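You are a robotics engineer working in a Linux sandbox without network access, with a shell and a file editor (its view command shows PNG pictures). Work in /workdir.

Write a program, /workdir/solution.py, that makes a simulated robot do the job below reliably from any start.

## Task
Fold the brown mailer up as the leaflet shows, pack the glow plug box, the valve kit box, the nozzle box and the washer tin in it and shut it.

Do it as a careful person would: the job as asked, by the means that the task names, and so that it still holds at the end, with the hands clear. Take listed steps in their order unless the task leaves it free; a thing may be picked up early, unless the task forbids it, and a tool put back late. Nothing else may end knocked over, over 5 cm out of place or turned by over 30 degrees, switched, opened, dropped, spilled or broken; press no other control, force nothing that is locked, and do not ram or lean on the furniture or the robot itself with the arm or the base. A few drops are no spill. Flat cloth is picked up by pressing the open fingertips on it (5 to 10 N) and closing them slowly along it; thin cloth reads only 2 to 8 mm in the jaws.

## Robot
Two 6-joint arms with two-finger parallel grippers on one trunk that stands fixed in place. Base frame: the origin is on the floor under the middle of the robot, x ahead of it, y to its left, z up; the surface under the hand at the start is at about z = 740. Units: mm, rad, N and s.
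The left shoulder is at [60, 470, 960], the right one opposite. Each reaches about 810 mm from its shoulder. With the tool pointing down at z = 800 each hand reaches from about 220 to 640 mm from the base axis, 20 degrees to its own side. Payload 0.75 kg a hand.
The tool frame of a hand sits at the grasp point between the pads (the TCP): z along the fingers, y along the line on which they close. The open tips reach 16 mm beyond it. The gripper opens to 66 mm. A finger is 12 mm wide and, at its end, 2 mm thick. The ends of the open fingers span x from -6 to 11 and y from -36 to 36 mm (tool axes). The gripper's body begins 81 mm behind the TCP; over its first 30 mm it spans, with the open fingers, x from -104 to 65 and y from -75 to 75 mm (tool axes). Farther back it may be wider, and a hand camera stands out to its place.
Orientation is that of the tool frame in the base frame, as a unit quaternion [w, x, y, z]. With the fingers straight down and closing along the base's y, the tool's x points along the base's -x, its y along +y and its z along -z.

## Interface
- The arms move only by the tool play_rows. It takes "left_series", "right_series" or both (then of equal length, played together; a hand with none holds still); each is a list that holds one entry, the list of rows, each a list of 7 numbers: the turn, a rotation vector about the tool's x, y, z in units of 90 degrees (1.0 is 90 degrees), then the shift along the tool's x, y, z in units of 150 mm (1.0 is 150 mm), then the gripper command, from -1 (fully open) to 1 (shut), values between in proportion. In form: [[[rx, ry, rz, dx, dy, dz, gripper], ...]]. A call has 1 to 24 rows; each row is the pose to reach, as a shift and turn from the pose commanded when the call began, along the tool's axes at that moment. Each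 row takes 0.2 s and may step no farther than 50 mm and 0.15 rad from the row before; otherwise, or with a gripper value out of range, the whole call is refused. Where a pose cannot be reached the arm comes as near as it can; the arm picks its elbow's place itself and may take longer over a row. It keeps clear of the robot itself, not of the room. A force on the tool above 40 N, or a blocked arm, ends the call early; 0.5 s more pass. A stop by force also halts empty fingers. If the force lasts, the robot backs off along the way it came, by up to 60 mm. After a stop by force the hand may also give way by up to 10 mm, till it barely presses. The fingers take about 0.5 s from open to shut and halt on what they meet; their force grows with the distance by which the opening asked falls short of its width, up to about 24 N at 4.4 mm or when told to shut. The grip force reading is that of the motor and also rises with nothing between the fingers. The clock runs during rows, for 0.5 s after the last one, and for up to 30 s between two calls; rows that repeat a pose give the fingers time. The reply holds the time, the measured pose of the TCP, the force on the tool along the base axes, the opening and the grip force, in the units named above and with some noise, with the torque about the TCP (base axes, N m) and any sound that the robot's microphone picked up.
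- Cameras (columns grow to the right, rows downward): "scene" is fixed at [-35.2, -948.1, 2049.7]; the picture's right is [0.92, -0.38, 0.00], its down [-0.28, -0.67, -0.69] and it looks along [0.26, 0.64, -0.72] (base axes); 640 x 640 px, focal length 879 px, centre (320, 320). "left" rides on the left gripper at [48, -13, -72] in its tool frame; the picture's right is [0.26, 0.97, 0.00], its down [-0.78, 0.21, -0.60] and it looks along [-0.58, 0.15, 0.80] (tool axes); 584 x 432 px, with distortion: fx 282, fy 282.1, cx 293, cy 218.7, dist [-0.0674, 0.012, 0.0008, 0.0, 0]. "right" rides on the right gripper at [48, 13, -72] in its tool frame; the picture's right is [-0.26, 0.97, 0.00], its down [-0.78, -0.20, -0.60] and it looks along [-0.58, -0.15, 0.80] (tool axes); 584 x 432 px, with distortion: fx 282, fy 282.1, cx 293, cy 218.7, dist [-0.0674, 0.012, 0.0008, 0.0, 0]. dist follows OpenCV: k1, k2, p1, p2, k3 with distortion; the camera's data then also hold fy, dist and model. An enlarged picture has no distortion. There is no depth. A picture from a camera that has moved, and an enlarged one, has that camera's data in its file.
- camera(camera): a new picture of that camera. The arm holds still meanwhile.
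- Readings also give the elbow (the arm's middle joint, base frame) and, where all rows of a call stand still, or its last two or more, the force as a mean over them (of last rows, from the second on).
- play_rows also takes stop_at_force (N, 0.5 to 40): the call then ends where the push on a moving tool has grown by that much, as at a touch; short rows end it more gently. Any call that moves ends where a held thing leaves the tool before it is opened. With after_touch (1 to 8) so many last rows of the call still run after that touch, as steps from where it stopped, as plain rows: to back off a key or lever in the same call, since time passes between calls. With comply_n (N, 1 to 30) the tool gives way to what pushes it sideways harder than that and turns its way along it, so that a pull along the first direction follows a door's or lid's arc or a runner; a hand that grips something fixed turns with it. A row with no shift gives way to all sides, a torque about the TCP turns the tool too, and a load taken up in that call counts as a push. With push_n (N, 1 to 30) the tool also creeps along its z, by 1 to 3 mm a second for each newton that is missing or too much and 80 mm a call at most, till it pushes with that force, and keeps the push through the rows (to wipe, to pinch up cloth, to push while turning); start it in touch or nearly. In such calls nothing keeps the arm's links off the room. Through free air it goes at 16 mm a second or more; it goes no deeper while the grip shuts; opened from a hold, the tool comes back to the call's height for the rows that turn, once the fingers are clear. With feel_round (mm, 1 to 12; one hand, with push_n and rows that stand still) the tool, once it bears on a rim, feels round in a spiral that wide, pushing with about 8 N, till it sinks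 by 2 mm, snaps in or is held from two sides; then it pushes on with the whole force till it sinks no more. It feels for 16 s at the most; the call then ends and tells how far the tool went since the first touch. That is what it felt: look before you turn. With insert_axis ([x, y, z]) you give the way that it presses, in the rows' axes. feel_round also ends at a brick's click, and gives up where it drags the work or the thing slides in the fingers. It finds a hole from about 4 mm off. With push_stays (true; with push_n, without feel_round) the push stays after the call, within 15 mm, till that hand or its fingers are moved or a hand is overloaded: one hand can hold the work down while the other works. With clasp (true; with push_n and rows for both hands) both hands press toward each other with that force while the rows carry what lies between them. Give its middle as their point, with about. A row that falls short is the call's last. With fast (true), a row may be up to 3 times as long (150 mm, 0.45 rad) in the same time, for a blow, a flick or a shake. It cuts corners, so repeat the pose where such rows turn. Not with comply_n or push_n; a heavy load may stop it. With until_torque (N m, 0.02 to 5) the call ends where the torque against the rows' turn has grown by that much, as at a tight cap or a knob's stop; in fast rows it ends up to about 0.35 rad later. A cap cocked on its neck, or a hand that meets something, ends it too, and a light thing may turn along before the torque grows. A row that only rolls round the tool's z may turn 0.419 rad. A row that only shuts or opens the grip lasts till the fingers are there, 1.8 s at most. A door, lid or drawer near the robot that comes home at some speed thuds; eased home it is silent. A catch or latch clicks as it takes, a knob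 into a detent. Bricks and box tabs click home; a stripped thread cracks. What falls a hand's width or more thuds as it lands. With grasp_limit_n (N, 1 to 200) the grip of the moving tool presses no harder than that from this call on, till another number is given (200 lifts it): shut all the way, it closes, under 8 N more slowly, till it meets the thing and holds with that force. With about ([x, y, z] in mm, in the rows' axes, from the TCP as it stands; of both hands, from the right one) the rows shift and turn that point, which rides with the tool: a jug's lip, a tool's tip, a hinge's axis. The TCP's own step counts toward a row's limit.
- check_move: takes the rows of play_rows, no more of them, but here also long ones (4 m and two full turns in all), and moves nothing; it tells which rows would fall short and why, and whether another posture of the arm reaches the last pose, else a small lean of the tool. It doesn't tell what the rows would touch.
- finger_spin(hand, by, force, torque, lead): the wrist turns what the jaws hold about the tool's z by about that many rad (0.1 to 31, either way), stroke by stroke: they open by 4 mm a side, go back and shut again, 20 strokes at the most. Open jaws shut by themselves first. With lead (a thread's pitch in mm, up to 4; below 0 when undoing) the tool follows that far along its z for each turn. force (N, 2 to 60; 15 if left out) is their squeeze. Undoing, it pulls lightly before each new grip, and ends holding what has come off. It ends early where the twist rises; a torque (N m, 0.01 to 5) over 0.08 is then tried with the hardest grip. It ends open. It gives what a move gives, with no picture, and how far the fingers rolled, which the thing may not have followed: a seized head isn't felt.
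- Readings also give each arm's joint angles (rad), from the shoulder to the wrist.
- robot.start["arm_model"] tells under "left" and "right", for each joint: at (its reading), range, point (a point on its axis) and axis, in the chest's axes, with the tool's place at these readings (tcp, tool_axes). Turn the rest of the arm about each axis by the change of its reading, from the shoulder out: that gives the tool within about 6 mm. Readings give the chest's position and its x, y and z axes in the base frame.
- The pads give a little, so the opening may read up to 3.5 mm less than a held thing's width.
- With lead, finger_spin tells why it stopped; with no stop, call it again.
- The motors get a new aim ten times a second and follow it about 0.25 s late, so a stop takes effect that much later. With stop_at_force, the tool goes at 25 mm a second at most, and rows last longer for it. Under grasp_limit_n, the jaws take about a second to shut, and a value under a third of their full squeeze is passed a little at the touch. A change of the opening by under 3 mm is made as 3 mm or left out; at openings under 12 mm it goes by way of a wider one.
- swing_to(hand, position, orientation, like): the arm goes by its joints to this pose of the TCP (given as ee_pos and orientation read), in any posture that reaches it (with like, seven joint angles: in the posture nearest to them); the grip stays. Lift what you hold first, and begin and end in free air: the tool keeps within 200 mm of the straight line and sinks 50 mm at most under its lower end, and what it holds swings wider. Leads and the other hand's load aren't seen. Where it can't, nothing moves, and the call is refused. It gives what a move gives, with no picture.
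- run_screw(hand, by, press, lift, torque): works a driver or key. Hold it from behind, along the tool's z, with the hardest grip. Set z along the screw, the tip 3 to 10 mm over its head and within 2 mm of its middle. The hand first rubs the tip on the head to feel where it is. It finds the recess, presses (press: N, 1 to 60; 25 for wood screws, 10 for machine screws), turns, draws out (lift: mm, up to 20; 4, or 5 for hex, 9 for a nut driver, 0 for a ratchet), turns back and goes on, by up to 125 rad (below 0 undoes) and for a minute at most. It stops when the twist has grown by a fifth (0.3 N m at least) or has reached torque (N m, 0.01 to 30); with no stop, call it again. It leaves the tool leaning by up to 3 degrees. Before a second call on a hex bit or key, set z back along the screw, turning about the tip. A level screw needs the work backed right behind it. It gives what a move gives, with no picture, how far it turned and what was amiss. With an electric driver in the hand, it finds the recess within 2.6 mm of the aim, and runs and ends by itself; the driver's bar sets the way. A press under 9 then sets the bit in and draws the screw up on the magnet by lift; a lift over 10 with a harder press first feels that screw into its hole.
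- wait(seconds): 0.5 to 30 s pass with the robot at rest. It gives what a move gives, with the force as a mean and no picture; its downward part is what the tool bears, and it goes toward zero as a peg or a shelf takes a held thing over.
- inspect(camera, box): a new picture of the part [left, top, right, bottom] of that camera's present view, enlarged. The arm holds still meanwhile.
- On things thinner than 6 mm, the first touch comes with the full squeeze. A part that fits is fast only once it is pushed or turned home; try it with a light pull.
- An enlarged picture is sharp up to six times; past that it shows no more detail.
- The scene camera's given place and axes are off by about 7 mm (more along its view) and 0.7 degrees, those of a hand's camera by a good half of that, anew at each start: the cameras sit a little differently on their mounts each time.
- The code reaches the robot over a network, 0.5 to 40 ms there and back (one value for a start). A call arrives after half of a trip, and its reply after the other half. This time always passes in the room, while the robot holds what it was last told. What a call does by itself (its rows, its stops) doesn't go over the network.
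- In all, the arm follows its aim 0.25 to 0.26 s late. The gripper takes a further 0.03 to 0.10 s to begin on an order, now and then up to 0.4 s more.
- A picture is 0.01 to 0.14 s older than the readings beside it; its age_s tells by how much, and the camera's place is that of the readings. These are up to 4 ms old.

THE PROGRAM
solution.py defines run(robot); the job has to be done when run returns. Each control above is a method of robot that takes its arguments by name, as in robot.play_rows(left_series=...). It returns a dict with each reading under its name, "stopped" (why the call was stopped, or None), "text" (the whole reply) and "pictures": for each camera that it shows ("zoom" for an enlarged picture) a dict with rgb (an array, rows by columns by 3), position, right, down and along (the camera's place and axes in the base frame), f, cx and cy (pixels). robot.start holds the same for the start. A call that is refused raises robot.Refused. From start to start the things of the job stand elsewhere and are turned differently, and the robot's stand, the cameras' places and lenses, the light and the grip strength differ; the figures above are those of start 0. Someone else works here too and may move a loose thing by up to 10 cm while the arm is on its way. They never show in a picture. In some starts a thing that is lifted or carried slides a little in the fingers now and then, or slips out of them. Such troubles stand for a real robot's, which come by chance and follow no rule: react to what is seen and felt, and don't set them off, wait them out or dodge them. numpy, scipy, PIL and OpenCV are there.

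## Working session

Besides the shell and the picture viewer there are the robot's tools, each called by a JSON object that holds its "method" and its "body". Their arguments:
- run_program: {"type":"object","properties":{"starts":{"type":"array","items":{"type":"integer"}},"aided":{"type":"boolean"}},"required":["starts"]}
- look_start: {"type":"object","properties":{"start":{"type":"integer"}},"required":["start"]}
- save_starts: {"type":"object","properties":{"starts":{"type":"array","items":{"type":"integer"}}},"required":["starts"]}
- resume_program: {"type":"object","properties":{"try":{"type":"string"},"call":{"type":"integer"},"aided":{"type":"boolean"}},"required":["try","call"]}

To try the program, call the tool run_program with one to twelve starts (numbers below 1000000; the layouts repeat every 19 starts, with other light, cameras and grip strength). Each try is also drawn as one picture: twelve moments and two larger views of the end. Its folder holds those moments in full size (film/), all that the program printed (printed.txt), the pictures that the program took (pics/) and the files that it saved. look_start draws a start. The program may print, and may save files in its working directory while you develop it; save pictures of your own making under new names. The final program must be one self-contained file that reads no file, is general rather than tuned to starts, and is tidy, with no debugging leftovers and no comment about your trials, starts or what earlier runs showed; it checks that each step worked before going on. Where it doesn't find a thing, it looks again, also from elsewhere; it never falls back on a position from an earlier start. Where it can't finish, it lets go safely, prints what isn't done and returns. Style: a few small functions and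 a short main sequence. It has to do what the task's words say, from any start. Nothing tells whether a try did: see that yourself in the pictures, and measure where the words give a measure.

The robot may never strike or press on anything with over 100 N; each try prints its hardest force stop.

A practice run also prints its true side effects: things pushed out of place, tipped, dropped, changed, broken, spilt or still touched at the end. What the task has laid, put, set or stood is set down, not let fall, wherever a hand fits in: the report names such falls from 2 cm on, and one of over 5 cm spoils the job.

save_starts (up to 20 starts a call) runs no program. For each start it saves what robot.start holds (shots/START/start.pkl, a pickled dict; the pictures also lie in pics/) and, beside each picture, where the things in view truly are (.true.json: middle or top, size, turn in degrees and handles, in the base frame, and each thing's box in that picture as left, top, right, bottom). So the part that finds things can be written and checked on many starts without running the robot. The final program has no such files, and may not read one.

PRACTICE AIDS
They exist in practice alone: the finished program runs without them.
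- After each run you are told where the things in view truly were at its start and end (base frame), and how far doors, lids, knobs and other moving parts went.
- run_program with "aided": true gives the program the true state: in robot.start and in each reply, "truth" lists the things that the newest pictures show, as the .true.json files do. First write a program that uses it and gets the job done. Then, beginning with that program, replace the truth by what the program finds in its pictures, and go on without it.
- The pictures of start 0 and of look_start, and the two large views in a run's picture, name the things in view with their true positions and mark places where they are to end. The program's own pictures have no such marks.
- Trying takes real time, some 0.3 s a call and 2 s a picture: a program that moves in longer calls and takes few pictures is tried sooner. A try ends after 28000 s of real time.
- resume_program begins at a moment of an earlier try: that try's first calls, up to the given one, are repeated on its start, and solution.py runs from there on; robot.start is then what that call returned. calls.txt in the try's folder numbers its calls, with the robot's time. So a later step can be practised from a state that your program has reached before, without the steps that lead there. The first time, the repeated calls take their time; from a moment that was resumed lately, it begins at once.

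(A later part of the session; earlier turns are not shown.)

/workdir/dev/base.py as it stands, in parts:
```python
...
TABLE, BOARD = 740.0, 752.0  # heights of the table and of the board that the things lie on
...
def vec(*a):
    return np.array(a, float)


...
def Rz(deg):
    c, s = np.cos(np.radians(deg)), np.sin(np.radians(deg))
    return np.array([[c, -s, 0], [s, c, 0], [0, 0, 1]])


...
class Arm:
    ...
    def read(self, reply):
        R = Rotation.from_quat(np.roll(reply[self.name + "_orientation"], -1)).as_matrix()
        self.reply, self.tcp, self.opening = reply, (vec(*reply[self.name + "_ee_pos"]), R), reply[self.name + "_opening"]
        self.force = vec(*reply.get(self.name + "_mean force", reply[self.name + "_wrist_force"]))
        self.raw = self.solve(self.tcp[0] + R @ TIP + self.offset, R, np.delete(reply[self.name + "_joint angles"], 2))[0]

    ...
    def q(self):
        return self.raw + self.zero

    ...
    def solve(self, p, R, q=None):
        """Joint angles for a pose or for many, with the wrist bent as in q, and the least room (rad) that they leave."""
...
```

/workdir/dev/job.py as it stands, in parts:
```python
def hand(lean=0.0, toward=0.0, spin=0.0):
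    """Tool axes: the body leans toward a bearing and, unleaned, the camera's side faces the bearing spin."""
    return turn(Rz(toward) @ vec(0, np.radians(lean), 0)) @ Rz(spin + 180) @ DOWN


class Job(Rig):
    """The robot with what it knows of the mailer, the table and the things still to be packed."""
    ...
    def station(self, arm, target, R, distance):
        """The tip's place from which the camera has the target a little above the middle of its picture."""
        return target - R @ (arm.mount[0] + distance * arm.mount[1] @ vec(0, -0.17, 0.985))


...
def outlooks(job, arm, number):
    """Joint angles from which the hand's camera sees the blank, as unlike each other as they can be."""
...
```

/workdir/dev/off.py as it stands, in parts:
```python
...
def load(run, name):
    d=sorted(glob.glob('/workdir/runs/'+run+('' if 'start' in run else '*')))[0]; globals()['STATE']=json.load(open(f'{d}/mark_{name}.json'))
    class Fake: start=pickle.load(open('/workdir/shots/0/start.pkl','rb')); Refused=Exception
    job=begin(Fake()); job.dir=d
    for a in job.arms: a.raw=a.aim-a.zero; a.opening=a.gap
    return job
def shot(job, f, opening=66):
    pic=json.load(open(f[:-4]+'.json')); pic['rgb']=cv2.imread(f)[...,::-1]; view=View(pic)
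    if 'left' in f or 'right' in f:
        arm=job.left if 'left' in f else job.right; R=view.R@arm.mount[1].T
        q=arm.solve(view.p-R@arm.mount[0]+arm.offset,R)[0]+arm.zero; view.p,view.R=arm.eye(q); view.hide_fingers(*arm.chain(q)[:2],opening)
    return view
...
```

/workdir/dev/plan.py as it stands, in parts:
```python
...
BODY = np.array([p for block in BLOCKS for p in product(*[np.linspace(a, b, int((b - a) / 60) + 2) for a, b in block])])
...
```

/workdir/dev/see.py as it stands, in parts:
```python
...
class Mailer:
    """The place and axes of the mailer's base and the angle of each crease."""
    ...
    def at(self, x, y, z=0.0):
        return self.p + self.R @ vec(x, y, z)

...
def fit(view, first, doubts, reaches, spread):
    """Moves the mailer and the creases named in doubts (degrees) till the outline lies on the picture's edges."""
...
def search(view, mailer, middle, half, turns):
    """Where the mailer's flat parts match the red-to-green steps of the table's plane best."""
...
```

```bash
cd /workdir/dev; cat base.py; cat main.py; cat dbg.py
```

```text
import re
from contextlib import suppress
from copy import copy
from itertools import count, product

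import cv2
import numpy as np
from scipy import ndimage
from scipy.optimize import least_squares
from scipy.spatial.distance import cdist
from scipy.spatial.transform import Rotation, Slerp

TABLE, BOARD = 740.0, 752.0  # heights of the table and of the board that the things lie on
TIP = np.array([3.0, 0.0, 15.5])  # from the TCP to the point between the fingertips
UP = np.array([0.0, 0.0, 1.0])
REST = np.array([300.0, 440.0, 1020.0])
FINGER = np.array([[x, y, z] for z, xs, ys in ((0, (-6, 6), (0, 2.5)), (-70, (-28, 28), (0, 26))) for x in xs for y in ys], float)
DOWN = np.diag([-1.0, 1.0, -1.0])
GIVE = np.array([10.0, 3.35, 3.0, 15.0, 12.0, 70.0]) * 1e-3  # how far each joint yields, rad per N m


class Failed(Exception):
    """A step that could not be done."""


def vec(*a):
    return np.array(a, float)


def turn(v):
    return Rotation.from_rotvec(v).as_matrix()


def rotvec(R):
    return Rotation.from_matrix(R).as_rotvec()


def Rz(deg):
    c, s = np.cos(np.radians(deg)), np.sin(np.radians(deg))
    return np.array([[c, -s, 0], [s, c, 0], [0, 0, 1]])


def Rx(deg):
    return Rz(deg)[[2, 0, 1]][:, [2, 0, 1]]


def Ry(deg):
    return Rz(deg)[[1, 2, 0]][:, [1, 2, 0]]


def cross(a, b):
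    return a[..., [1, 2, 0]] * b[..., [2, 0, 1]] - a[..., [2, 0, 1]] * b[..., [1, 2, 0]]


class Arm:
    """One arm. Poses are those of the point between the fingertips, corrected by the joints' zero errors."""

    def __init__(self, name, start):
        model, six = start["arm_model"][name], [0, 1, 3, 4, 5, 6]
        chest = vec(*start["chest position"])
        self.name, self.side = name, 1 if name == "left" else -1
        self.q0, self.limits = np.array(model["at"])[six], np.array(model["range"])[six]
        self.points, axes = np.array(model["point"])[six] + chest, np.array(model["axis"], float)[six]
        self.axes = axes / np.linalg.norm(axes, axis=1)[:, None]
        self.R0 = Rotation.from_matrix(np.array(model["tool_axes"]).T).as_matrix()
        self.p0 = np.array(model["tcp"]) + chest + self.R0 @ TIP
        self.zero, self.offset, self.taken_from = np.zeros(6), np.zeros(3), ()
        tip, _, _, (_, shoulder, elbow, _, wrist, _) = self.chain(np.zeros(6))
        upper = elbow - shoulder
        self.wrist, self.links = tip - wrist, (np.linalg.norm(upper), np.linalg.norm(wrist - elbow), np.arctan2(upper[0], upper[2]))
        self.read(start)
        self.resync()
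        view = View(start["pictures"][name])
        self.mount = self.lens = (self.R0.T @ (view.p - self.p0), self.R0.T @ view.R)

    def read(self, reply):
        R = Rotation.from_quat(np.roll(reply[self.name + "_orientation"], -1)).as_matrix()
        self.reply, self.tcp, self.opening = reply, (vec(*reply[self.name + "_ee_pos"]), R), reply[self.name + "_opening"]
        self.force = vec(*reply.get(self.name + "_mean force", reply[self.name + "_wrist_force"]))
        self.raw = self.solve(self.tcp[0] + R @ TIP + self.offset, R, np.delete(reply[self.name + "_joint angles"], 2))[0]

    def resync(self):
        self.aim, self.load, self.gap, self.lean = self.q, np.zeros(3), self.opening, np.zeros(6)
        self.cmd = self.order(self.aim, self.load)

    @property
    def q(self):
        return self.raw + self.zero

    @property
    def pose(self):
        return self.chain(self.q)[:2]

    def chain(self, q):
        """Tip position, tool axes, joint axes and joint points."""
        R, t, axes, points = np.eye(3), np.zeros(3), [], []
        for E, axis, point in zip(turn(self.axes * (q - self.q0)[:, None]), self.axes, self.points):
            axes.append(R @ axis)
            points.append(R @ point + t)
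            t, R = t + R @ (point - E @ point), R @ E
        return R @ self.p0 + t + self.offset, R @ self.R0, np.array(axes), np.array(points) + self.offset

    def eye(self, q):
        """Place and axes of the hand's camera."""
        p, R = self.chain(q)[:2]
        return p + R @ self.lens[0], R @ self.lens[1]

    def solve(self, p, R, q=None):
        """Joint angles for a pose or for many, with the wrist bent as in q, and the least room (rad) that they leave."""
        (x, y, z), (upper, fore, crook) = (p - R @ self.wrist - self.points[1] - self.offset).T, self.links
        bend, s = (x * x + y * y + z * z - upper ** 2 - fore ** 2) / (2 * upper * fore), 1 if q is None or q[4] >= 0 else -1
        bearing, elbow = np.arctan2(y, x), np.arccos(np.clip(bend, -1, 1))
        rise = np.arctan2(np.hypot(x, y), z) - np.arctan2(fore * np.sin(elbow), upper + fore * np.cos(elbow))
        M = (turn(np.multiply.outer(-rise - elbow, (0, 1, 0))) @ turn(np.multiply.outer(-bearing, UP)) @ R).T
        q = vec(-self.side * bearing, rise - crook, elbow + crook, -self.side * np.arctan2(s * M[2, 1], s * M[2, 0]),
                s * np.arccos(np.clip(M[2, 2], -1, 1)), -self.side * np.arctan2(s * M[1, 2], -s * M[0, 2])).T
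        low, high = self.limits.T + self.zero
        return q, np.minimum(np.minimum(q - low, high - q).min(-1), elbow - 0.2 + np.minimum(0, 1 - bend))

    def order(self, q, load):
        """The TCP pose to command so that the sagging, sticking joints end at q and press with load."""
        p, R, axes, points = self.chain(q)
        weight = lambda at, kg: -9.81e-3 * kg * cross(axes, at - points)[:, 2]
        torque = (weight((points[1] + points[2]) / 2, 0.8) * vec(0, 1, 0, 0, 0, 0)
                  + weight((points[2] + points[4]) / 2, 0.75) * vec(0, 1, 1, 0, 0, 0)
                  + weight(p - R @ vec(13, 0, 130), 0.9) - cross(axes, p - points) @ load / 1000)
        sag = GIVE * torque + vec(0, -0.0037, 0, 0, -0.001, 0)
        friction = vec(4.6, 3 + 1.25 * abs(torque[1]), 7.6, 2, 2, 5) * 1e-3
        p, R = self.chain(q - self.zero - sag + friction * self.lean)[:2]
        return p - R @ TIP - self.offset, R


class Rig:
    """Both arms and the calls that move them."""

    def __init__(self, robot):
        self.robot, self.heard = robot, ""
        self.left, self.right = self.arms = [Arm(name, robot.start) for name in ("left", "right")]

    def other(self, arm):
        return self.right if arm is self.left else self.left

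    def take(self, reply):
        for arm in self.arms:
            arm.read(reply)
        self.heard += reply["text"]
        return reply

    def trace(self, arm, ways, step, q=None):
        """Joint angles, opening and load for each row along waypoints (position, axes, opening, load)."""
        q = arm.aim if q is None else q
        (p, R), gap, load, rows = arm.chain(q)[:2], arm.gap, arm.load, []
        for way in ways:
            p1, R1, gap1, load1 = [b if a is None else a for a, b in zip((*way, *[None] * 4), (p, R, gap, load))]
            d = rotvec(R.T @ R1)
            n = int(max(1, np.ceil(np.linalg.norm(p1 - p) / step), np.ceil(np.linalg.norm(d) / min(0.11, step / 90)),
                        np.ceil(np.linalg.norm(load1 - load) / 8)))
            for f in np.arange(1, n + 1) / n:
                before, (q, room) = q, arm.solve(p + (p1 - p) * f, R @ turn(d * f), q)
                if room < 0.03 or np.abs(q - before).max() > 0.8:
                    raise Failed(f"the {arm.name} hand cannot reach {np.round(p1)}")
                rows.append((q, gap + (gap1 - gap) * f, load + (load1 - load) * f))
            p, R, gap, load = p1, R1, gap1, load1
        return rows

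    def play(self, arm, rows, **options):
        """Runs rows of joint angles, opening and load. A stop resets the commanded pose of both hands, which is then set anew."""
        other = self.other(arm)
        while rows:
            (p0, R0), out, orders = arm.cmd, [], []
            for q, arm.gap, arm.load in rows[:24]:
                arm.lean, arm.aim = np.clip(arm.lean + (q - arm.aim) / 0.002, -1, 1), q
                p, R = arm.cmd = arm.order(q, arm.load)
                orders.append((q, arm.gap, arm.load, arm.cmd))
                out.append(np.r_[rotvec(R0.T @ R) / (np.pi / 2), R0.T @ (p - p0) / 150, np.clip(1 - arm.gap / 33, -1, 1)].tolist())
            reply = self.take(self.robot.play_rows(**{arm.name + "_series": [out]}, **options))
            let_slip = re.search(r"row (\d+).*left the tool", reply["stopped"] or "")
            if let_slip:
                press = [(other.aim, other.gap, other.load * share) for share in (0.3, 0.6, 0.8, 0.8, 0.8) if other.load.any()]
                self.swing(other, other.aim)
                self.play(other, press)
                self.swing(arm, rows[int(let_slip[1]) - 1][0])
            elif reply["stopped"]:
                self.swing(other, other.aim)
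                arm.resync()
                raise Failed(f"the {arm.name} hand was {reply['stopped']}")
            elif short := re.search(r"out of reach.*?row (\d+)", reply["text"]):
                arm.aim, arm.gap, arm.load, arm.cmd = orders[int(short[1]) - 1]
                raise Failed(f"the {arm.name} hand fell short")
            rows = rows[int(let_slip[1]) - 1 if let_slip else 24:]

    def move(self, arm, *ways, step=30, rest=0, **options):
        rows = self.trace(arm, ways, step)
        self.play(arm, rows + rows[-1:] * rest, **options)

    def wait(self, seconds):
        self.take(self.robot.wait(seconds=seconds))

    def swing(self, arm, q):
        """Goes straight to joint angles. Unlike rows, this sets the commanded pose outright."""
        arm.lean, arm.aim, arm.load = np.sign(q - arm.q), q, np.zeros(3)
        p, R = arm.cmd = arm.order(q, arm.load)
        self.take(self.robot.swing_to(hand=arm.name, position=p.tolist(), like=np.insert(q, 2, 0).tolist(),
                                      orientation=np.roll(Rotation.from_matrix(R).as_quat(), 1).tolist()))


TRIES = 4
# Each stage: its name, its action with arguments, and where the mailer had best lie for it (see places).
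STAGES = (("find the mailer", (get_ready,), None),
          ("lift an ear", (lift_ear,), None),
          ("lift the front wall", (lift_front,), ((10,), 410, -185)),
          ("fold up the front wall", (raise_front,), ((10,), 410, -185)),
          ("lift the back wall", (lift_back,), ((12,), 400, -185)),
          ("fold up the back wall", (raise_back,), ((12,), 400, -185)),
          ("fold the left side", (fold_side, "L"), ((-18,), 425, -185)),
          ("fold the left wing", (wing, "L"), ((-8,), 400, -185)),
          ("fold the right side", (fold_side, "R"), ((172,), 390, 82)),
          ("fold the right wing", (wing, "R"), ((172,), 385, 82)),
          ("find the things", (find_things,), None),
          ("pack the things", (pack,), ((15, 195), 380, 0)),
          ("shut the lid", (shut,), ((15, 200), 400, 0)))


def attempt(job, task, stage, wish):
    """Does a stage where it is easy to do. After a mishap it looks at the mailer anew and goes on from what it sees."""
    for k in range(TRIES):
        try:
            if k and job.bench:
                stand_back(job)
                survey(job, *loose(job))
            if wish and arrange(job, stage, wish):
                arrange(job, stage, wish)
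            stage[0](job, *stage[1:])
            return True
        except (Failed, job.robot.Refused) as why:
            print(f"Could not {task} (attempt {k + 1} of {TRIES}): {why}"); log('FAILED', why)
    return False


def finish(job, first=0, last=99):
    for k, stage in list(enumerate(STAGES))[first:last]:
        job.robot.limit = job.robot.clock + LIMITS[k]
        if not attempt(job, *stage):
            print("Not done:", ", ".join(task for task, *_ in STAGES[k:]))
            break
        mark(job, 's%d' % k)
    if job.bench:
        attempt(job, "take the hands clear", (stand_back,), None)


import json, base64, zlib, pickle
np.set_printoptions(precision=1, suppress=True, linewidth=200)
QUIET = []; WHY = []
def log(*a):
    if QUIET and 'loud' not in DEBUG: return
    with open('log.txt', 'a') as f: print(*a, file=f)
ABBR = lambda n: ''.join(w[0] for w in n.replace('brown mailer ', '').split()).upper()
JOBS = [None]
LIMITS = [200, 200, 260, 330, 400, 450, 650, 330, 700, 330, 200, 900, 450]
class Spy:
    clock, limit = 0, 1e9
    def __init__(s, robot, n): s.robot, s.n, s.start, s.Refused, s.T, s.scene, s.line = robot, n, robot.start, robot.Refused, {}, None, ''
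    def __getattr__(s, name):
        def call(**k):
            try: r = getattr(s.robot, name)(**k)
            except s.Refused as e:
                log('  REFUSED', name, e); raise
            s.n += 1; s.last = r; s.clock = r.get('clock') or s.clock
            if s.clock > s.limit: s.limit = 1e9; log('OVERTIME', s.clock); raise RuntimeError('overtime')
            if 'scene' in r.get('pictures', {}): s.scene = r['pictures']['scene']
            extra = [l for l in r['text'].split('\n') if l and not l.startswith(('left_', 'right_', 'chest', 'clock', 'left joints', 'right joints', 'stops so'))]
            if (extra or r['stopped']) and name not in ('camera', 'inspect'): log('  TXT', s.n, r.get('clock'), extra, r['stopped'])
            if r.get('truth'):
                T = {t['name']: t for t in r['truth']}; s.T.update(T); b = T.get('brown mailer')
                line = ' '.join('%s=%.0f' % (ABBR(n), t['now']) for n, t in sorted(T.items()) if 'now' in t and abs(t['now']) > .5) + ' ' + str(b and (*b['centre'], b['yaw']+90, b['tilt']))
                new = {ABBR(n): t['now'] for n, t in s.T.items() if 'now' in t}; old = s.line or {}
                if b: new.update(x=b['centre'][0], y=b['centre'][1], z=b['centre'][2], yaw=b['yaw']+90, tilt=b['tilt'])
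                for k in ('nozzle box', 'valve kit box', 'glow plug box', 'washer tin'):
                    if k in T: new.update({k[:2]+'x': T[k]['centre'][0], k[:2]+'y': T[k]['centre'][1], k[:2]+'z': T[k]['centre'][2], k[:2]+'t': T[k]['tilt']})
                ch = {k: v for k, v in new.items() if abs(v - old.get(k, 0)) > (2.5 if v > 20 else 1.5)}
                if ch: log('   #%d' % s.n, ' '.join('%s=%.0f' % kv for kv in ch.items()))
                s.line = {**old, **ch}
            return r
        return call
def cam(job, c=None): job.robot.camera(camera=c or job.arm.name)
def zoom(job, P, size):
    s = job.robot
    if s.scene is None: s.camera(camera='scene')
    c = s.scene; d = np.asarray(P, float)-c['position']; z = d@c['along']
    u, v = c['cx']+c['f']*(d@c['right'])/z, c['cy']+c['f']*(d@c['down'])/z; w = size/2*c['f']/z
    u = np.clip(u, w, 640-w); v = np.clip(v, w, 640-w)
    s.inspect(camera='scene', box=[int(u-w), int(v-w), int(u+w), int(v+w)])
def show(job, tag='', arm=None):
    if not job.real: return
    arm = arm or job.arm; m = job.mailer; p, R = arm.pose; pa, Ra = arm.chain(arm.aim)[:2]; r = arm.reply; h = R[:, 1]*arm.opening/2
    log(tag, r['clock'], 'tips', m.R.T@(p+h-m.at(0, 0)), m.R.T@(p-h-m.at(0, 0)), 'err', m.R.T@(p-pa), 'F', m.R.T@np.array(r.get(arm.name+'_mean force', r[arm.name+'_wrist_force'])), 'pred', m.R.T@predicted(arm), 'op', arm.opening, r[arm.name+'_finger_force'])
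def overlay(view, m, tag):
    im = np.ascontiguousarray(view.picture['rgb'][..., ::-1]); im = (255*(im/255.)**.8).astype('u1')
    idx, ok = view.matched
    for (u, v), o in zip(view.project(m.rim(view.p)[0][idx]), ok): cv2.circle(im, (int(u*16), int(v*16)), 14, (255, 255, 0) if o else (0, 0, 255), -1, cv2.LINE_AA, 4)
    cv2.imwrite('ov_%s.jpg' % tag, im)
def plain(o):
    if isinstance(o, Bench): return {'B': base64.b64encode(zlib.compress(pickle.dumps({k: np.round(v).astype('i2') if np.ndim(v) == 2 else v for k, v in vars(o).items()}))).decode()}
    if isinstance(o, Thing): return {'TH': plain(dict(name=o.name, p=o.p, bearing=o.bearing))}
    if isinstance(o, np.ndarray): return {'@': o.tolist()}
    if isinstance(o, tuple): return {'()': [plain(x) for x in o]}
    if isinstance(o, list): return [plain(x) for x in o]
    if isinstance(o, dict): return {k: plain(v) for k, v in o.items()}
    return o.item() if isinstance(o, np.generic) else o
def unplain(o):
    if isinstance(o, list): return [unplain(x) for x in o]
    if not isinstance(o, dict): return o
    if 'TH' in o:
        d = unplain(o['TH']); t = Thing(*[r for r in THINGS if r[0] == d['name']][0]); t.p, t.bearing = d['p'], d['bearing']; return t
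    if 'B' in o:
        b = Bench.__new__(Bench); vars(b).update(pickle.loads(zlib.decompress(base64.b64decode(o['B'])))); return b
    return np.array(o['@']) if '@' in o else tuple(unplain(x) for x in o['()']) if '()' in o else {k: unplain(v) for k, v in o.items()}
ARMKEYS = 'offset q0 limits points axes R0 p0 zero lean load cmd aim gap mount lens wrist links taken_from'.split()
def mark(job, name, quiet=False):
    st = dict(n=job.robot.n, clock=job.robot.clock, arms=[{k: getattr(a, k) for k in ARMKEYS} for a in job.arms], place=(job.mailer.p, job.mailer.R), angles=job.mailer.angles, arm=job.arm.name,
              more={k: v for k, v in vars(job).items() if k not in ('robot', 'left', 'right', 'arms', 'arm', 'mailer', 'heard', 'costs', 'sides')})
    json.dump(plain(st), open('mark_%s.json' % name, 'w')); log('@%s' % name) if quiet else log('== mark', name, job.robot.n, job.robot.clock)
def begin(robot):
    st = unplain(globals().get('STATE'))
    if 'STATES' in globals(): st = min(unplain(STATES), key=lambda s: abs(s['clock'] - (robot.start.get('clock') or s['clock'])) + sum(np.abs(a['aim'] - a['zero'] - np.delete(robot.start[h + '_joint angles'], 2)).sum() for h, a in zip(('left', 'right'), s['arms']))); log('state', st['id']); globals()['ID'] = st['id']
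    spy = Spy(robot, st['n'] if st else 0); spy.last = robot.start; spy.clock = robot.start.get('clock') or (st or {}).get('clock', 0)
    if not st:
        JOBS[0] = Job(spy); return JOBS[0]
    job = JOBS[0] = Job.__new__(Job); job.robot, job.heard, job.arms, job.locked, job.costs, job.things, job.vacated, job.held = spy, '', [], [], [], [Thing(*r) for r in THINGS], [], None
    for name, d in zip(('left', 'right'), st['arms']):
        a = Arm.__new__(Arm); a.name, a.side = name, 1 if name == 'left' else -1; a.offset = np.zeros(3); a.taken_from = None; vars(a).update(d); a.taken_from = a.taken_from or ()
        if 'links' not in d:
            t, _, _, (_, s, e, _, w, _) = a.chain(np.zeros(6)); u = e-s; a.wrist, a.links = t-w, (np.linalg.norm(u), np.linalg.norm(w-e), np.arctan2(u[0], u[2]))
        a.read(robot.start); job.arms.append(a)
    spy.start = {**robot.start, 'pictures': {h: robot.start.get('pictures', {}).get(h) or spy.camera(camera=h)['pictures'][h] for h in ('left', 'right')}} if 'ake' not in str(type(robot)) else robot.start
    job.doubted = np.inf; job.sides = count(0, 140); job.left, job.right = job.arms; job.arm = getattr(job, st['arm']); job.mailer = Mailer(*st['place'], st['angles']); vars(job).update(st['more'])
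    return job
TRUE = {'front': 'front wall', 'back': 'back wall', 'lid': 'lid', 'flap': 'tuck flap'}
for s_, w_ in (('L', 'left'), ('R', 'right')):
    TRUE.update({k+s_: w_+' '+v for k, v in {'front ear': 'front ear', 'back ear': 'back ear', 'wing': 'lid wing', 'outer': 'outer wall', 'top': 'wall top', 'inner': 'inner wall'}.items()})
def truth(job):
    for k, v in TRUE.items():
        t = job.robot.T.get('brown mailer '+v)
        if t: job.mailer.angles[k] = t['now']
DEBUG = []
def dbg(job, tag):
    if tag in DEBUG: show(job, tag)
    if tag+'!' in DEBUG: show(job, tag); cam(job)
PARTS = [1, 1]
QMIN = [0.7]
def T(job, *names): return {n: job.robot.T.get('brown mailer ' + TRUE[n], {}).get('now') for n in names}
FAKE = lambda job: 'ake' in str(type(job.robot.robot))
CLEAR = []
def why(job, arm, w, m, touched):
    c = crowding(job, arm, *w[:3], m, touched); names = ['room', 'floor', 'rival']
    names += [min(NAMES, key=lambda n: off_body(*w[:2], cloud(m, [n]))), min(set(NAMES) - set(touched), key=lambda n: off_fingers(*w[:3], cloud(m, [n]))) + '/f']
    return '%s=%.1f' % (names[np.argmin(CLEAR)], c) if c > .3 else ''
def explain(job, arm, build, options, touched):
    if QUIET and 'loud' not in DEBUG: return
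    for o, bend in product(options, (1, -1)):
        ways, ms = build(*o); out = []
        for w, m in zip(ways, ms):
            q, room = arm.solve(*w[:2], np.full(6, bend)); s = strain(q, room); jump = len(out) and np.abs(q - q_).max() > 1.3; q_ = q; out.append('JUMP' * int(jump) + ('%s' % q[2:] if s > .9 or 'q' in DEBUG else '') + why(job, arm, w, m, touched) * (bend > 0))
        log('  why', o, bend, '|'.join(out))
def draw_bench(job, path='bench.png'):
    b = job.bench; im = np.dstack([np.where(b.clear < 0, b.height * 2, 0), np.where(b.clear > 0, 80 + b.clear / 2, 0), 150 * (b.board > 0) + 100 * (b.support(np.indices(b.clear.shape).transpose(1, 2, 0) * 4 + b.corner) < 0)]).clip(0, 255).astype('u1')
    for i, j in ((job.mailer.rim(UP * 1e5)[0][:, :2] - b.corner) / 4).round().astype(int): im[i, j] = 255
    cv2.imwrite(path, im[::-1, ::-1])
def leaning(job, R):
    z = -job.mailer.R.T @ R[:, 2]; lean, toward = np.degrees(np.arccos(np.clip(z[2], -1, 1))), np.degrees(np.arctan2(z[1], z[0]))
    x = turn(Rz(toward) @ vec(0, -np.radians(lean), 0)) @ job.mailer.R.T @ R[:, 0]
    return int(round(lean)), int(round(toward)), int(round(np.degrees(np.arctan2(x[1], x[0]))))
SCAN = []
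LAST = []
STROKES = [(6, -24, 22), (12, -32, 27)]
def tab(job, tag):
    if not job.real: return
    s = 'R' if job.locked else 'L'; o, t, i, f, b = [x or 0 for x in T(job, *[n + s for n in ('outer', 'top', 'inner', 'front ear', 'back ear')]).values()]
    a = np.radians(np.cumsum([o, t, i])); L = vec(58, 7, 59)
    show(job, '%s %.1f %.1f %.1f tab %.1f %.1f ears %.0f %.0f' % (tag, o, t, i, 93 + L @ np.cos(a), 1.5 + L @ np.sin(a), f, b))
def predicted(arm):
    p, R, axes, points = arm.chain(arm.aim); J = np.hstack([cross(axes, p - points) / 1000, axes])
    tau = vec(4.6, 3 + 1.25 * 5, 7.6, 2, 2, 5) * 1e-3 * arm.lean / GIVE
    return -arm.load - np.linalg.solve(J, tau)[:3]
```

{"method": "save_starts", "body": {"starts": [129]}}

```text
shots/129: start.pkl, pics/000_scene.true.json, pics/000_right.true.json, pics/000_left.true.json
```

```bash
cd /workdir/dev; cat > t129.py <<'E'
exec(open('/workdir/dev/off.py').read())
class Fake: start=pickle.load(open('/workdir/shots/129/start.pkl','rb')); Refused=Exception
job=Job(Fake())
T=json.load(open('/workdir/shots/129/pics/000_scene.true.json'))
print([ (t['name'],t.get('centre'),t.get('yaw')) for t in (T if isinstance(T,list) else T['things']) if t['name']=='brown mailer'])
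for n in (3,4):
    view=shot(job,'/workdir/runs/108_start129/pics/00%d_scene.png'%n)
    rough = search(view, Mailer(None, None), (420, 100), 400, np.arange(-180, 180, 4.0))
    mailer, quality = fit(view, rough, {}, (8, 5, 3, 2), (30, 30, 0.1, 0.012, 0.012, 0.1))
    print(rough.p, rough.bearing, mailer.p, mailer.bearing, quality)
job.mailer=Mailer(mailer.p,Rz(mailer.bearing))
print(len(outlooks(job,job.right,7)), len(outlooks(job,job.left,7)), job.right.points[1])
E
python3 t129.py; cat plan.py
```

```text
[('brown mailer', [375.0, 359.0, 741.0], -67.0)]
[404. 376. 740.] 24.000000000000004 [402. 376. 740.] 22.163783005045353 0.9814241486068112
[404. 376. 740.] 24.000000000000004 [401.9 376.1 740. ] 22.162119737349514 0.9814241486068112
0 7 [  60. -470.  960.]


def dots(outline, step=8):
    """Points spread over a panel and along its outline."""
    grid = product(*[np.arange(a + step / 2, b, step) for a, b in zip(outline.min(0), outline.max(0))])
    rim = [p for a, b in zip(outline, np.roll(outline, -1, 0))
           for p in np.linspace(a, b, int(np.linalg.norm(b - a) / step) + 1, endpoint=False)]
    return np.array([(*p, 1.5) for p in rim + [p for p in grid if cv2.pointPolygonTest(outline.astype("f4"), p, True) > 3]])


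DOTS = [dots(panel[3]) for panel in PANELS.values()]
# The hand's body as blocks round the fingertips, in the tool's axes.
BLOCKS = np.array([[(-22, 17), (-75, 75), (-115, -88)], [(17, 61), (-25, 25), (-108, -87)],
                   [(-40, 25), (-30, 30), (-265, -113)], [(-115, -40), (-24, 24), (-153, -112)]], "f4")
BODY = np.array([p for block in BLOCKS for p in product(*[np.linspace(a, b, int((b - a) / 60) + 2) for a, b in block])])
HANDS = np.array([hand(lean, toward, spin) for lean in (0, 14, 28, 40, 50, 62, 75)
                  for toward in range(0, 360 if lean else 1, 20 if lean > 20 else 45) for spin in range(0, 360, 15)])
UPRIGHT = [(lean / 60, lean, toward) for lean in (0, 12, 24) for toward in range(0, 360, 30)]


def jaws(gap):
    """The corners of the fingers."""
    sections = (0, (-5, 5), (0, 2.4)), (-62, (-28, 20), (5, 27))
    return np.array([(x, s * (y + gap / 2), z) for z, xs, ys in sections for x in xs for y in ys for s in (1, -1)])


def placed(points, p, R):
    return np.asarray(p)[..., None, :] + points @ np.swapaxes(R, -1, -2)


def cloud(mailer, names):
    """Points on those parts of the named panels that stand above the table."""
    P = np.vstack([D @ R.T + t for name, D, R, t in zip(NAMES, DOTS, *mailer.frames()) if name in names] + [UP * 9999])
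    return P[P[:, 2] > TABLE + 8]


def seen_from(p, R, P):
    """The x, y and z of points in the tool's axes, for one pose or for many."""
    return [R[..., k].astype("f4") @ P.T.astype("f4") - (R[..., k] * p).sum(-1, keepdims=True).astype("f4") for k in range(3)]


def off_body(p, R, P):
    """How near the points come to the hand's body."""
    x, y, z = seen_from(p, R, P)
    return np.min([np.maximum(np.maximum(abs(x - m[0]) - h[0], abs(y - m[1]) - h[1]), abs(z - m[2]) - h[2]).min(-1)
                   for m, h in zip(BLOCKS.mean(2), np.ptp(BLOCKS, axis=2) / 2)], 0)


def off_fingers(p, R, gap, P):
    """How near the points come to the fingers."""
    far = np.linalg.norm(P - np.reshape(p, (-1, 3)).mean(0), axis=1) - np.ptp(np.reshape(p, (-1, 3)), axis=0).max()
    x, y, z = seen_from(p, R, P[far <= max(110, far.min())])
    f = (z / -62).clip(0, 1)
    sideways = np.maximum(abs(x + 4 * f) - 5 - 19 * f, abs(abs(y) - gap / 2 - 1.2 - 14.8 * f) - 1.2 - 9.8 * f)
    return np.maximum(sideways, abs(z + 44) - 44).min(-1)


def crowding(job, arm, p, R, gap, mailer, touched=(), berth=5, shared=True):
    """A cost for each pose that grows as the hand nears the room's things, the other hand and panels it is not to touch."""
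    other, wide = job.other(arm), min(3.2 * berth, max(15, berth))
    rival = placed(np.vstack([BODY, jaws(other.opening)]), *other.pose) + 9999 * (not shared)
    body = placed(BODY, p, R)
    clear = [(np.minimum(job.bench.headroom(body), off_stand(body - arm.offset)).min(-1) - 4) / 18,
             job.bench.headroom(placed(jaws(gap), p, R)).min(-1) / berth + 1.2 * (berth < 6),
             np.minimum(off_body(p, R, rival), off_fingers(p, R, gap, rival)) / 25 - 0.5,
             off_body(p, R, cloud(mailer, NAMES)[::2]) / wide - 0.15,
             off_fingers(p, R, gap, cloud(mailer, set(NAMES) - set(touched))) / berth - 0.3]
    CLEAR[:] = clear
    return 4 * (1 - np.min(clear, 0).clip(-1, 1)) ** 2


def strain(q, room):
    """A cost that grows as the arm nears the limits of its joints or a straight wrist."""
    bend = q[..., 4]
    return np.max([0.2 * (bend < 0), 1 - room / 0.5, 1 - abs(bend) / 0.7, 99 * ((room < 0.08) | (abs(bend) < 0.2))], 0)


def choose(job, arm, build, options, touched=()):
    """The option that suits the arm best, with the joint angles it begins at. Each option begins with its own cost."""
    best = (6, None, None)
    for (own, *option), bend in product(sorted(options), (1, -1)):
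        if own >= best[0]:
            break
        ways, mailers = build(*option)
        solved = [arm.solve(p, R, np.full(6, bend)) for p, R, *_ in ways]
        cost = own + max(strain(*s) for s in solved) + 9 * (np.abs(np.diff([q for q, _ in solved], axis=0)) > 1.3).any()
        if cost < best[0] and (cost := cost + max(crowding(job, arm, *w[:3], m, touched) for w, m in zip(ways, mailers))) < best[0]:
            best = (cost, option, solved[0][0])
    log('choose', round(best[0], 2), best[1])
    if best[0] > 4: explain(job, arm, build, ([best[1]] if best[1] else []) + [o[1:] for o in sorted(options)[:2]], touched)
    if best[1] is None:
        raise Failed(f"the {arm.name} hand has no way to get there")
    job.costs.append(best[0])
    return best[1:]


def thread(job, arm, stages, touched=()):
    """Picks one of HANDS for each stage (positions, own costs, opening, mailer), so that the arm passes easily through them all."""
    total, before, picks = np.zeros(1), None, []
    for p, own, gap, mailer in stages:
        q, room = map(np.concatenate, zip(*[arm.solve(p, HANDS, np.full(6, bend)) for bend in (1, -1)]))
        cost = np.tile(own, 2) + strain(q, room)
        index = np.flatnonzero(cost < cost.min() + 6)
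        q, cost, index = q[index], cost[index], index % len(HANDS)
        once, again = np.unique(index, return_inverse=True)
        cost += crowding(job, arm, p[once], HANDS[once], gap, mailer, touched)[again]
        step = np.zeros((len(q), 1)) if before is None else cdist(q, before, "sqeuclidean") + 9 * (np.outer(q[:, 4], before[:, 4]) < 0)
        step = total + 1.5 * step + 4 * step ** 2
        picks.append((index, step.argmin(1), q, cost))
        total, before = cost + step.min(1), q
    k, chosen = total.argmin(), []
    for index, back, q, cost in picks[::-1]:
        chosen.insert(0, (HANDS[index[k]], q[k], cost[k]))
        k = back[k]
    log('thread', round(total.min(), 2), [(round(float(c[2]), 1), *leaning(job, c[0])) for c in chosen])
    return total.min() / len(stages), [c[0] for c in chosen], chosen[0][1]


def go(job, arm, q, laden=False):
    """Takes the hand to joint angles above the work, by the lowest clear way."""
    def leg(a, b, step):
        n = int(max(np.abs(b - a)[:5] @ vec(500, 500, 400, 200, 240), np.abs(b - a).sum() * 200) / step) + 1
        return [a + (b - a) * k / n for k in range(1, n + 1)]

    def path(lift, step):
        a, b = np.clip([arm.aim - lift, q - lift], *(arm.limits + (0.08, -0.08)).T + arm.zero)
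        return leg(arm.aim, a, step / 2) + leg(a, b, step) + leg(b, q, step / 2)

    def crowded(lift):
        p, R = map(np.array, zip(*[arm.chain(a)[:2] for a in path(lift, 40)]))
        return crowding(job, arm, p, R, 66, job.mailer, (), 25 + 10 * laden).sum() + lift[1] * (1 + 9 * laden)

    if not job.real:
        return job.swing(arm, q)
    mark(job, str(job.robot.n), True)
    lift = min((vec(0, a, -a * b, 0, 0, 0) for a, b in ((0, 0), (0.12, 0), (0.25, 0), (0.4, 0), (0.3, 0.5), (0.55, 0.5))), key=crowded)
    log('go', lift[1:3], round(crowded(lift), 1), len(path(lift, 70)))
    rows = [(a, arm.gap if k < 2 or laden else 66, np.zeros(3)) for k, a in enumerate(path(lift, 70 - 30 * laden) + [q] * 2)]
    job.play(arm, rows, fast=True)
```

```bash
cd /workdir/dev; cat > t129b.py <<'E'
exec(open('/workdir/dev/off.py').read())
class Fake: start=pickle.load(open('/workdir/shots/129/start.pkl','rb')); Refused=Exception
job=Job(Fake())
L=[(368,226,-86),(397,155,-64),(438,228,-67),(403,209,-68),(379,329,-66),(372,10,-89),(377,210,-71),(441,225,-52),(360,241,-67),(388,231,-92),(378,193,-81),(353,149,-78),(481,341,-149),(302,328,-80),(388,127,-76),(375,359,-67),(375,136,-88),(371,315,-77),(372,259,-74)]
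def n(arm,target):
    k=0
    for lean, toward, spin, distance in product((0, 20, 38), range(0, 360, 45), range(0, 360, 20), (290, 380)):
        R = hand(lean, toward, spin)
        p = job.station(arm, target, R, distance)
        (q, room), body = arm.solve(p, R), p + BODY @ R.T
        k+= room > 0.15 and q[4] > 0.3 and p[2] > TABLE + 125 and 230 < body[:, 0].min() and body[:, 0].max() < target[0] + 170
    return int(k)
for i,(x,y,a) in enumerate(L):
    t=Mailer(vec(x,y,740),Rz(a+90)).at(50,0)
    u=t-job.right.points[1]; u[2]=0; u/=np.linalg.norm(u)
    print(i,[n(job.right,t+u*d) for d in (40,20,0,-20,-40,-80)], n(job.left,t), n(job.left,t-vec(30,0,0)))
E
python3 t129b.py; grep -l . /workdir/runs/*start{15,34,53,72,91,110}/log.txt 2>/dev/null | tail -8
```

```text
0 [12, 16, 21, 27, 24, 36] 426 371
1 [23, 29, 41, 45, 50, 58] 405 394
2 [7, 9, 11, 18, 23, 41] 439 451
3 [10, 15, 19, 29, 38, 40] 444 428
4 [2, 3, 4, 3, 3, 7] 480 403
5 [145, 165, 194, 205, 212, 223] 220 198
6 [13, 17, 23, 29, 32, 36] 433 384
7 [7, 8, 10, 15, 20, 39] 449 459
8 [7, 8, 12, 11, 16, 24] 427 356
9 [10, 18, 21, 27, 37, 33] 437 415
10 [18, 24, 32, 35, 39, 40] 412 360
11 [38, 39, 35, 38, 47, 88] 358 317
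12 [3, 6, 7, 7, 10, 19] 480 483
13 [1, 1, 1, 1, 3, 5] 297 227
14 [41, 45, 48, 56, 64, 118] 372 357
15 [0, 2, 3, 3, 3, 3] 481 388
16 [42, 45, 52, 54, 63, 111] 374 339
17 [3, 4, 4, 5, 4, 9] 467 394
18 [6, 7, 11, 14, 16, 21] 448 376
/workdir/runs/097_start53/log.txt
/workdir/runs/098_start53/log.txt
/workdir/runs/101_start53/log.txt
/workdir/runs/102_start53/log.txt
/workdir/runs/103_start53/log.txt
/workdir/runs/104_start72/log.txt
/workdir/runs/106_start91/log.txt
/workdir/runs/107_start110/log.txt
```

```bash
cd /workdir/dev; cat lid.py place.py
```

```text
def pinch(job, name, spot, course, slants, grip, touched=()):
    """Bends a crease between the fingertips. The spot tells where one lies on the panel (u, v) and how far behind the crease the other.

    A row of the course holds the lid's angle, the crease's angle, the jaws' slack, the hand's least tilt against the parent and its push.
    The hand goes to the first row; the function that is returned takes it on through the rows it is given."""
    def state(row):
        return job.mailer.bent({"lid": row[0], name: row[1]})

    def pose(row, pitch, lag, flip, out=0):
        (crease, bent), flat = state(row).frame(name), state((row[0], 0)).frame(name)[1]
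        tip = bent @ vec(*spot[:2], -1.5)
        x, _, z = tip @ flat + vec(spot[2], 0, 1.5)
        tilt = max(np.radians(row[3] + lag), np.arctan2(z, x))
        axes, gap = flat @ Ry(-np.degrees(tilt)) @ Rx(pitch), min(66, (z / np.sin(tilt) if tilt > 0.3 else np.hypot(x, z)) + row[2])
        return crease + tip - axes @ vec(gap / 2, 0, out + abs(pitch) / 12), axes @ Rz(90 * flip), gap, -row[4] * UP

    def build(*option):
        return [pose(course[0], *option, 50)] + [pose(row, *option) for row in course], [job.mailer, *map(state, course)]

    options = [(abs(pitch) / 50 + lag / 50, pitch, lag, flip) for pitch, lag in slants for flip in (1, -1)]
    option, like = choose(job, job.arm, build, options, ["lid", name, *touched])
    arrive(job, job.arm, like)
    job.move(job.arm, pose(course[0], *option), step=15, grasp_limit_n=grip)
    return lambda *rows: job.move(job.arm, *[pose(row, *option) for row in between(rows)], step=8)


def fold_wing(job, name):
    s, lid = 1 if name[-1] == "L" else -1, job.mailer.angles["lid"]
    if job.mailer.angles[name] < 55:
        grips = [(abs(slant - 45) / 30, 33, 3 * s, -slant * s) for slant in range(15, 76, 10)]
        twist(job, name, grips, {name: (job.mailer.angles[name], 126, 66)}, ["lid"])
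    squeeze = (job.mailer.angles[name] - 6, 8), (95, 4), (130, 0), *[(168, 0)] * 4, (130, 3), (96, 12)
    course = [(lid, angle, slack, 55, 0) for angle, slack in squeeze]
    follow = pinch(job, name, (32, 6 * s, 32), course, product(range(-60, 61, 15), (0, 17, 33)), 200)
    follow(*course)
    withdraw(job, job.arm, 70)
    return 96


def bend_flap(job, name):
    grips = [(abs(slant) / 40 + abs(v) / 60, 30, v, slant) for slant in range(-30, 31, 15) for v in (0, -20, 20)]
    flap, lid = job.mailer.angles[name], job.mailer.angles["lid"]
    twist(job, name, grips, {name: (flap, flap + 16, 71, 38), "lid": (lid, lid + 9, 9, 1)}, ["lid"], 15)
    return 38


def wing(job, side):
    if job.mailer.angles["wing" + side] < 88:
        hold(job, "R" if side == "L" else "L")
        until(job, "wing" + side, 90, fold_wing)


def pinch_flap(job, *rest):
    """Pinches the ridge between lid and flap, and goes on through more rows. A leaning lid would shove the box, so it is held then."""
    lid, flap = job.mailer.angles["lid"], job.mailer.angles["flap"]
    if lid > 12:
        hold(job, "R" if job.mailer.R[1, 1] > 0 else "L", "wingL", "wingR")
    bent = 0.85 * lid + 11
    course = [(lid - 2, flap - 8, 10, 70, 0), (bent - 4, flap + 8, 8, 70, 0), (bent - 2, max(flap + 12, 65), 6, 70, 0),
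              (bent, max(flap + 16, 100), 3, 68, 3), (bent + 2, 135, -2, 68, 5)]
    follow = pinch(job, "flap", (33, 0, 34), [*course, *rest], product(range(-30, 31, 10), [0]), 8, ["front"])
    follow(*course)
    if job.held:
        job.held = None
        let_go(job, job.right)
    follow(course[-1], *rest)


def fold_flap(job, name):
    until(job, name, 33, bend_flap)
    lid = job.mailer.angles["lid"]
    pinch_flap(job, (lid + 8, 105, 3, 68, 0), (lid + 2, 75, 12, 70, 0))
    withdraw(job, job.arm, 70)
    return 80


def tuck(job):
    """The pinched flap is steered in behind the front wall; then the rear finger presses the lid home."""
    pinch_flap(job, (45, 135, -3, 68, 5), (58, 135, -3, 64, 5), (70, 125, -3, 55, 5),
               (75, 75, 0, 0, 3), (82, 40, 0, 0, 3), (90, 0, 0, 0, 3), *[(91, -6, 0, -5, 14)] * 3)
    let_go(job, job.arm)
    job.mailer.angles.update(flap=90, lid=88)
    survey(job, "lid")


def press_lid(job, name):
    bear(job, job.arm, (-36, 0, 60), 20, 15, UPRIGHT, NAMES)
    let_go(job, job.arm)
    return 90


def shut(job):
    park(job, job.right)
    if job.mailer.angles["lid"] < 64:
        survey(job, "flap", "lid")
        until(job, "flap", 55, fold_flap)
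        tuck(job)
    if job.mailer.angles["lid"] < 64:
        job.mailer.angles["flap"] = 75
        raise Failed("the flap did not go in behind the front wall")
    until(job, "lid", 87, press_lid)


def footprint(mailer):
    """Points on the outline of the mailer's low parts, in its own axes."""
    P = Mailer(np.zeros(3), np.eye(3), mailer.angles).rim(1e5 * UP)[0][::2]
    return P[P[:, 2] < 45]


def passage(mailer, target, angle):
    """The course that turns the mailer by an angle about the middle of its footprint while it takes it to a place."""
    P, f = footprint(mailer), np.linspace(0, 1, 3 + int(abs(angle) / 20))
    middle = (P.min(0) + P.max(0)) / 2 @ mailer.R.T
    swung = np.array([middle - Rz(a) @ middle for a in f * angle])
    dx, dy, _ = (swung + np.outer(f, target.p - mailer.p - swung[-1])).T
    return {"dx": dx, "dy": dy, "turn": f * angle}


def handles(mailer):
    """The raised panels by which the mailer can be moved."""
    return ["front"] if mailer.angles["front"] > 60 else [name for name in ("back earL", "front") if mailer.angles[name] > 23]


def tow(job, course, name):
    """Slides the mailer along a course by a raised panel."""
    angle, (u, spots) = job.mailer.angles[name], (34, (0, -30, 30)) if name == "front" else (26, (5,))
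    grips = [(abs(slant) / 40 + abs(v) / 80, u, v, slant) for slant in (0, -15, 15, -30, 30) for v in spots]
    course = {key: (0, *values, values[-1]) for key, values in course.items()}
    twist(job, name, grips, {**course, name: [max(angle, 56)] * len(course["turn"])})
    job.mailer.angles[name] = angle
    survey(job, *[name] * bool(angle < 70))


def drag(job, course):
    """Slides the flat blank straight to the end of a course by a press on it."""
    way = vec(course["dx"][-1], course["dy"][-1], 0)
    bear(job, job.arm, (40, 0, 3), 66, 13, UPRIGHT)
    job.move(job.arm, (job.arm.chain(job.arm.aim)[0] + way,), step=10, rest=1)
    job.mailer.p = job.mailer.p + way
    let_go(job, job.arm)
    survey(job)


def shift(job, course):
    names = handles(job.mailer)
    if len(names) > 1:
        names.sort(key=lambda name: rehearse(job, job.mailer, tow, course, name))
    tow(job, course, names[0]) if names else drag(job, course)


def rehearse(job, mailer, action, *arguments):
    """How hard the hardest move of an action would be with the mailer in some place."""
    rehearsal = Rehearsal(job, mailer); QUIET.append(1)
    try:
        action(rehearsal, *arguments)
        return max(rehearsal.costs)
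    except Failed as why:
        WHY[:] = [why, len(rehearsal.costs)]
        return np.inf
    finally: QUIET.pop(); SCAN[:] = np.round(rehearsal.costs[1:], 1)


def places(job, facings, ahead, held):
    """Free places for the mailer, best first: near one of the facings, about that far ahead, with the held spot (its y) in reach."""
    mailer, bench, found = job.mailer.levelled(), job.bench, []
    p = np.array(list(product(range(324, 517, 12), range(-24, 397, 6), [TABLE])))
    (x, y, _), outline = p.T, footprint(mailer)
    for bearing in mailer.bearing + np.arange(0, 360, 5 if handles(mailer) else 360):
        P = placed(outline, p, Rz(bearing))
        clear = np.minimum(bench.aside(P), bench.support(P) + 0.25 * np.linalg.norm(outline, axis=1)).min(1)
        askew = np.min([abs((bearing - facing + 180) % 360 - 180) for facing in facings], 0)
        stretch = np.linalg.norm((p + held * Rz(bearing)[:, 1] - job.right.points[1])[:, :2], axis=1)
        elbow_room = bench.aside(p - 265 * np.sign(held) * Rz(bearing)[:, 1] + 45 * UP)
        cost = (askew / 12 + ((x - ahead) / 45) ** 2 + ((y - 180) / 110) ** 2 + (stretch - 640).clip(0) ** 2 / 900 * bool(held)
                + (30 - clear).clip(0) ** 2 / 250 + (20 - elbow_room).clip(0) / 15)
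        found += [(c, *at, bearing) for c, at in zip(cost[clear > 0], p[clear > 0])]
    found = np.array(found).reshape(-1, 5)
    while len(found):
        best = found[found[:, 0].argmin()]
        yield Mailer(best[1:4], Rz(best[4]), mailer.angles)
        found = found[np.linalg.norm((found - best)[:, 1:] * (1, 1, 1, 4), axis=1) > 36]


def arrange(job, stage, wish):
    """Moves the mailer, if need be, to where a rehearsal shows that the hands can do a stage with ease. Tells whether it did."""
    def clear(course):
        return min(job.bench.aside(placed(outline, m.p, m.R)).min() for m in map(mailer.bent, steps(course, 8)))

    def hardship(m):
        return rehearse(job, m, *stage) + max(0, 372 - m.p[0]) / 20

    mailer = job.mailer.levelled()
    outline, best = footprint(mailer), (hardship(mailer) - 0.5, None); log('here', mailer.p, round(mailer.bearing), best[0], np.array(SCAN), WHY)
    if best[0] < 1.9:
        return False
    stand_back(job)
    for k, target in zip(range(60), places(job, *wish)):
        if best[0] < 1.5 + k / 4:
            break
        angle = round(target.bearing - mailer.bearing + 180) % 360 - 180
        for course in [passage(mailer, target, a) for a in (angle, angle - np.copysign(360, angle)) if abs(a) < 250]:
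            cost = max(min(0, clear({"turn": (0, 0)})) - clear(course), 0) / 4; log('way', target.p, round(target.bearing), round(course["turn"][-1]), round(cost, 1))
            if cost < 4 and (cost := max(cost, rehearse(job, mailer, shift, course))) < best[0]:
                best = min(best, (max(cost, hardship(target)), course), key=lambda b: b[0]); log('there', round(cost, 1), best[0], np.array(SCAN), WHY)
                if cost < 1.5:
                    break
    if np.isinf(best[0]):
        raise Failed("there is no place where the hands can do it")
    if best[1]:
        shift(job, best[1])
        job.mailer = job.mailer.levelled()
    return bool(best[1])


def stand_back(job):
    """Lets go of whatever the hands hold or press, and parks them."""
    job.held = None
    for arm in job.arms:
        with suppress(Failed):
            if arm.taken_from:
                put_back(job, arm)
            elif arm.load.any() and arm.gap > 19:
                let_go(job, arm)
            elif off_fingers(*arm.pose, arm.opening, job.mailer.rim(1e5 * UP)[0]) < 25:
                job.move(arm, (None, None, min(arm.opening + 24, 66)), rest=2)
                withdraw(job, arm, 90)
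        park(job, arm)
```

```bash
cd /workdir/runs/108_start127; tail -75 calls.txt | tr '\n' ';'; echo; ls pics/*.png | sort -t/ -k2 -n | tail -40 | tr '\n' ' '; ls film
```

```text
629 1436.7 s play_rows;630 1437.8 s play_rows;631 1439.7 s play_rows;632 1445.7 s play_rows;633 1446.7 s play_rows;634 1446.7 s camera;635 1452.5 s play_rows;636 1452.5 s camera;637 1454.6 s play_rows;638 1455.5 s play_rows;639 1456.8 s play_rows;640 1459.6 s play_rows;641 1461.3 s play_rows;642 1476.8 s wait;643 1479.9 s play_rows;644 1481.0 s play_rows;645 1486.1 s play_rows;646 1486.1 s camera;647 1490.7 s play_rows;648 1490.7 s camera;649 1496.4 s play_rows;650 1498.5 s play_rows;651 1498.5 s camera;652 1505.0 s play_rows;653 1506.7 s play_rows;654 1506.7 s camera;655 1508.1 s play_rows;656 1511.9 s play_rows;657 1514.0 s play_rows;658 1515.1 s play_rows;659 1520.7 s play_rows;660 1520.7 s camera;661 1527.1 s play_rows;662 1527.1 s camera;663 1528.6 s play_rows;664 1532.3 s play_rows;665 1537.7 s play_rows;666 1541.4 s play_rows;667 1542.7 s play_rows;668 1544.0 s play_rows;669 1548.6 s play_rows;670 1548.6 s camera;671 1555.1 s play_rows;672 1556.9 s play_rows;673 1556.9 s camera;674 1564.3 s play_rows;675 1564.3 s camera;676 1571.8 s play_rows;677 1573.2 s play_rows;678 1573.2 s camera;679 1577.8 s play_rows;680 1578.5 s swing_to;681 1582.9 s play_rows;682 1582.9 s camera;683 1588.4 s play_rows;684 1588.4 s camera;685 1594.5 s play_rows;686 1594.5 s camera;687 1602.2 s play_rows;688 1604.1 s play_rows;689 1604.1 s camera;690 1609.5 s play_rows;691 1610.3 s swing_to;692 1643.6 s play_rows;693 1643.6 s camera;694 1650.2 s play_rows;695 1650.2 s camera;696 1655.7 s play_rows;697 1656.4 s swing_to;698 1689.7 s play_rows;699 1689.8 s camera;700 1696.2 s play_rows;701 1696.2 s camera;702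 1701.7 s play_rows;703 1702.4 s swing_to;
pics/550_left.png pics/553_left.png pics/555_left.png pics/566_left.png pics/579_left.png pics/595_left.png pics/608_left.png pics/614_left.png pics/623_right.png pics/625_right.png pics/631_left.png pics/640_left.png pics/642_left.png pics/648_left.png pics/653_left.png pics/659_left.png pics/666_left.png pics/672_left.png pics/678_left.png pics/684_left.png pics/690_left.png pics/692_left.png pics/703_left.png pics/705_left.png pics/708_left.png pics/711_left.png pics/717_left.png pics/719_left.png pics/727_left.png pics/731_left.png pics/733_left.png pics/736_left.png pics/740_left.png pics/742_left.png pics/744_left.png pics/747_left.png pics/752_left.png pics/754_left.png pics/758_left.png pics/760_left.png 00_0s.png
01_33s.png
02_81s.png
03_127s.png
04_193s.png
05_339s.png
06_522s.png
07_853s.png
08_1007s.png
09_1184s.png
10_1477s.png
11_1702s.png
```

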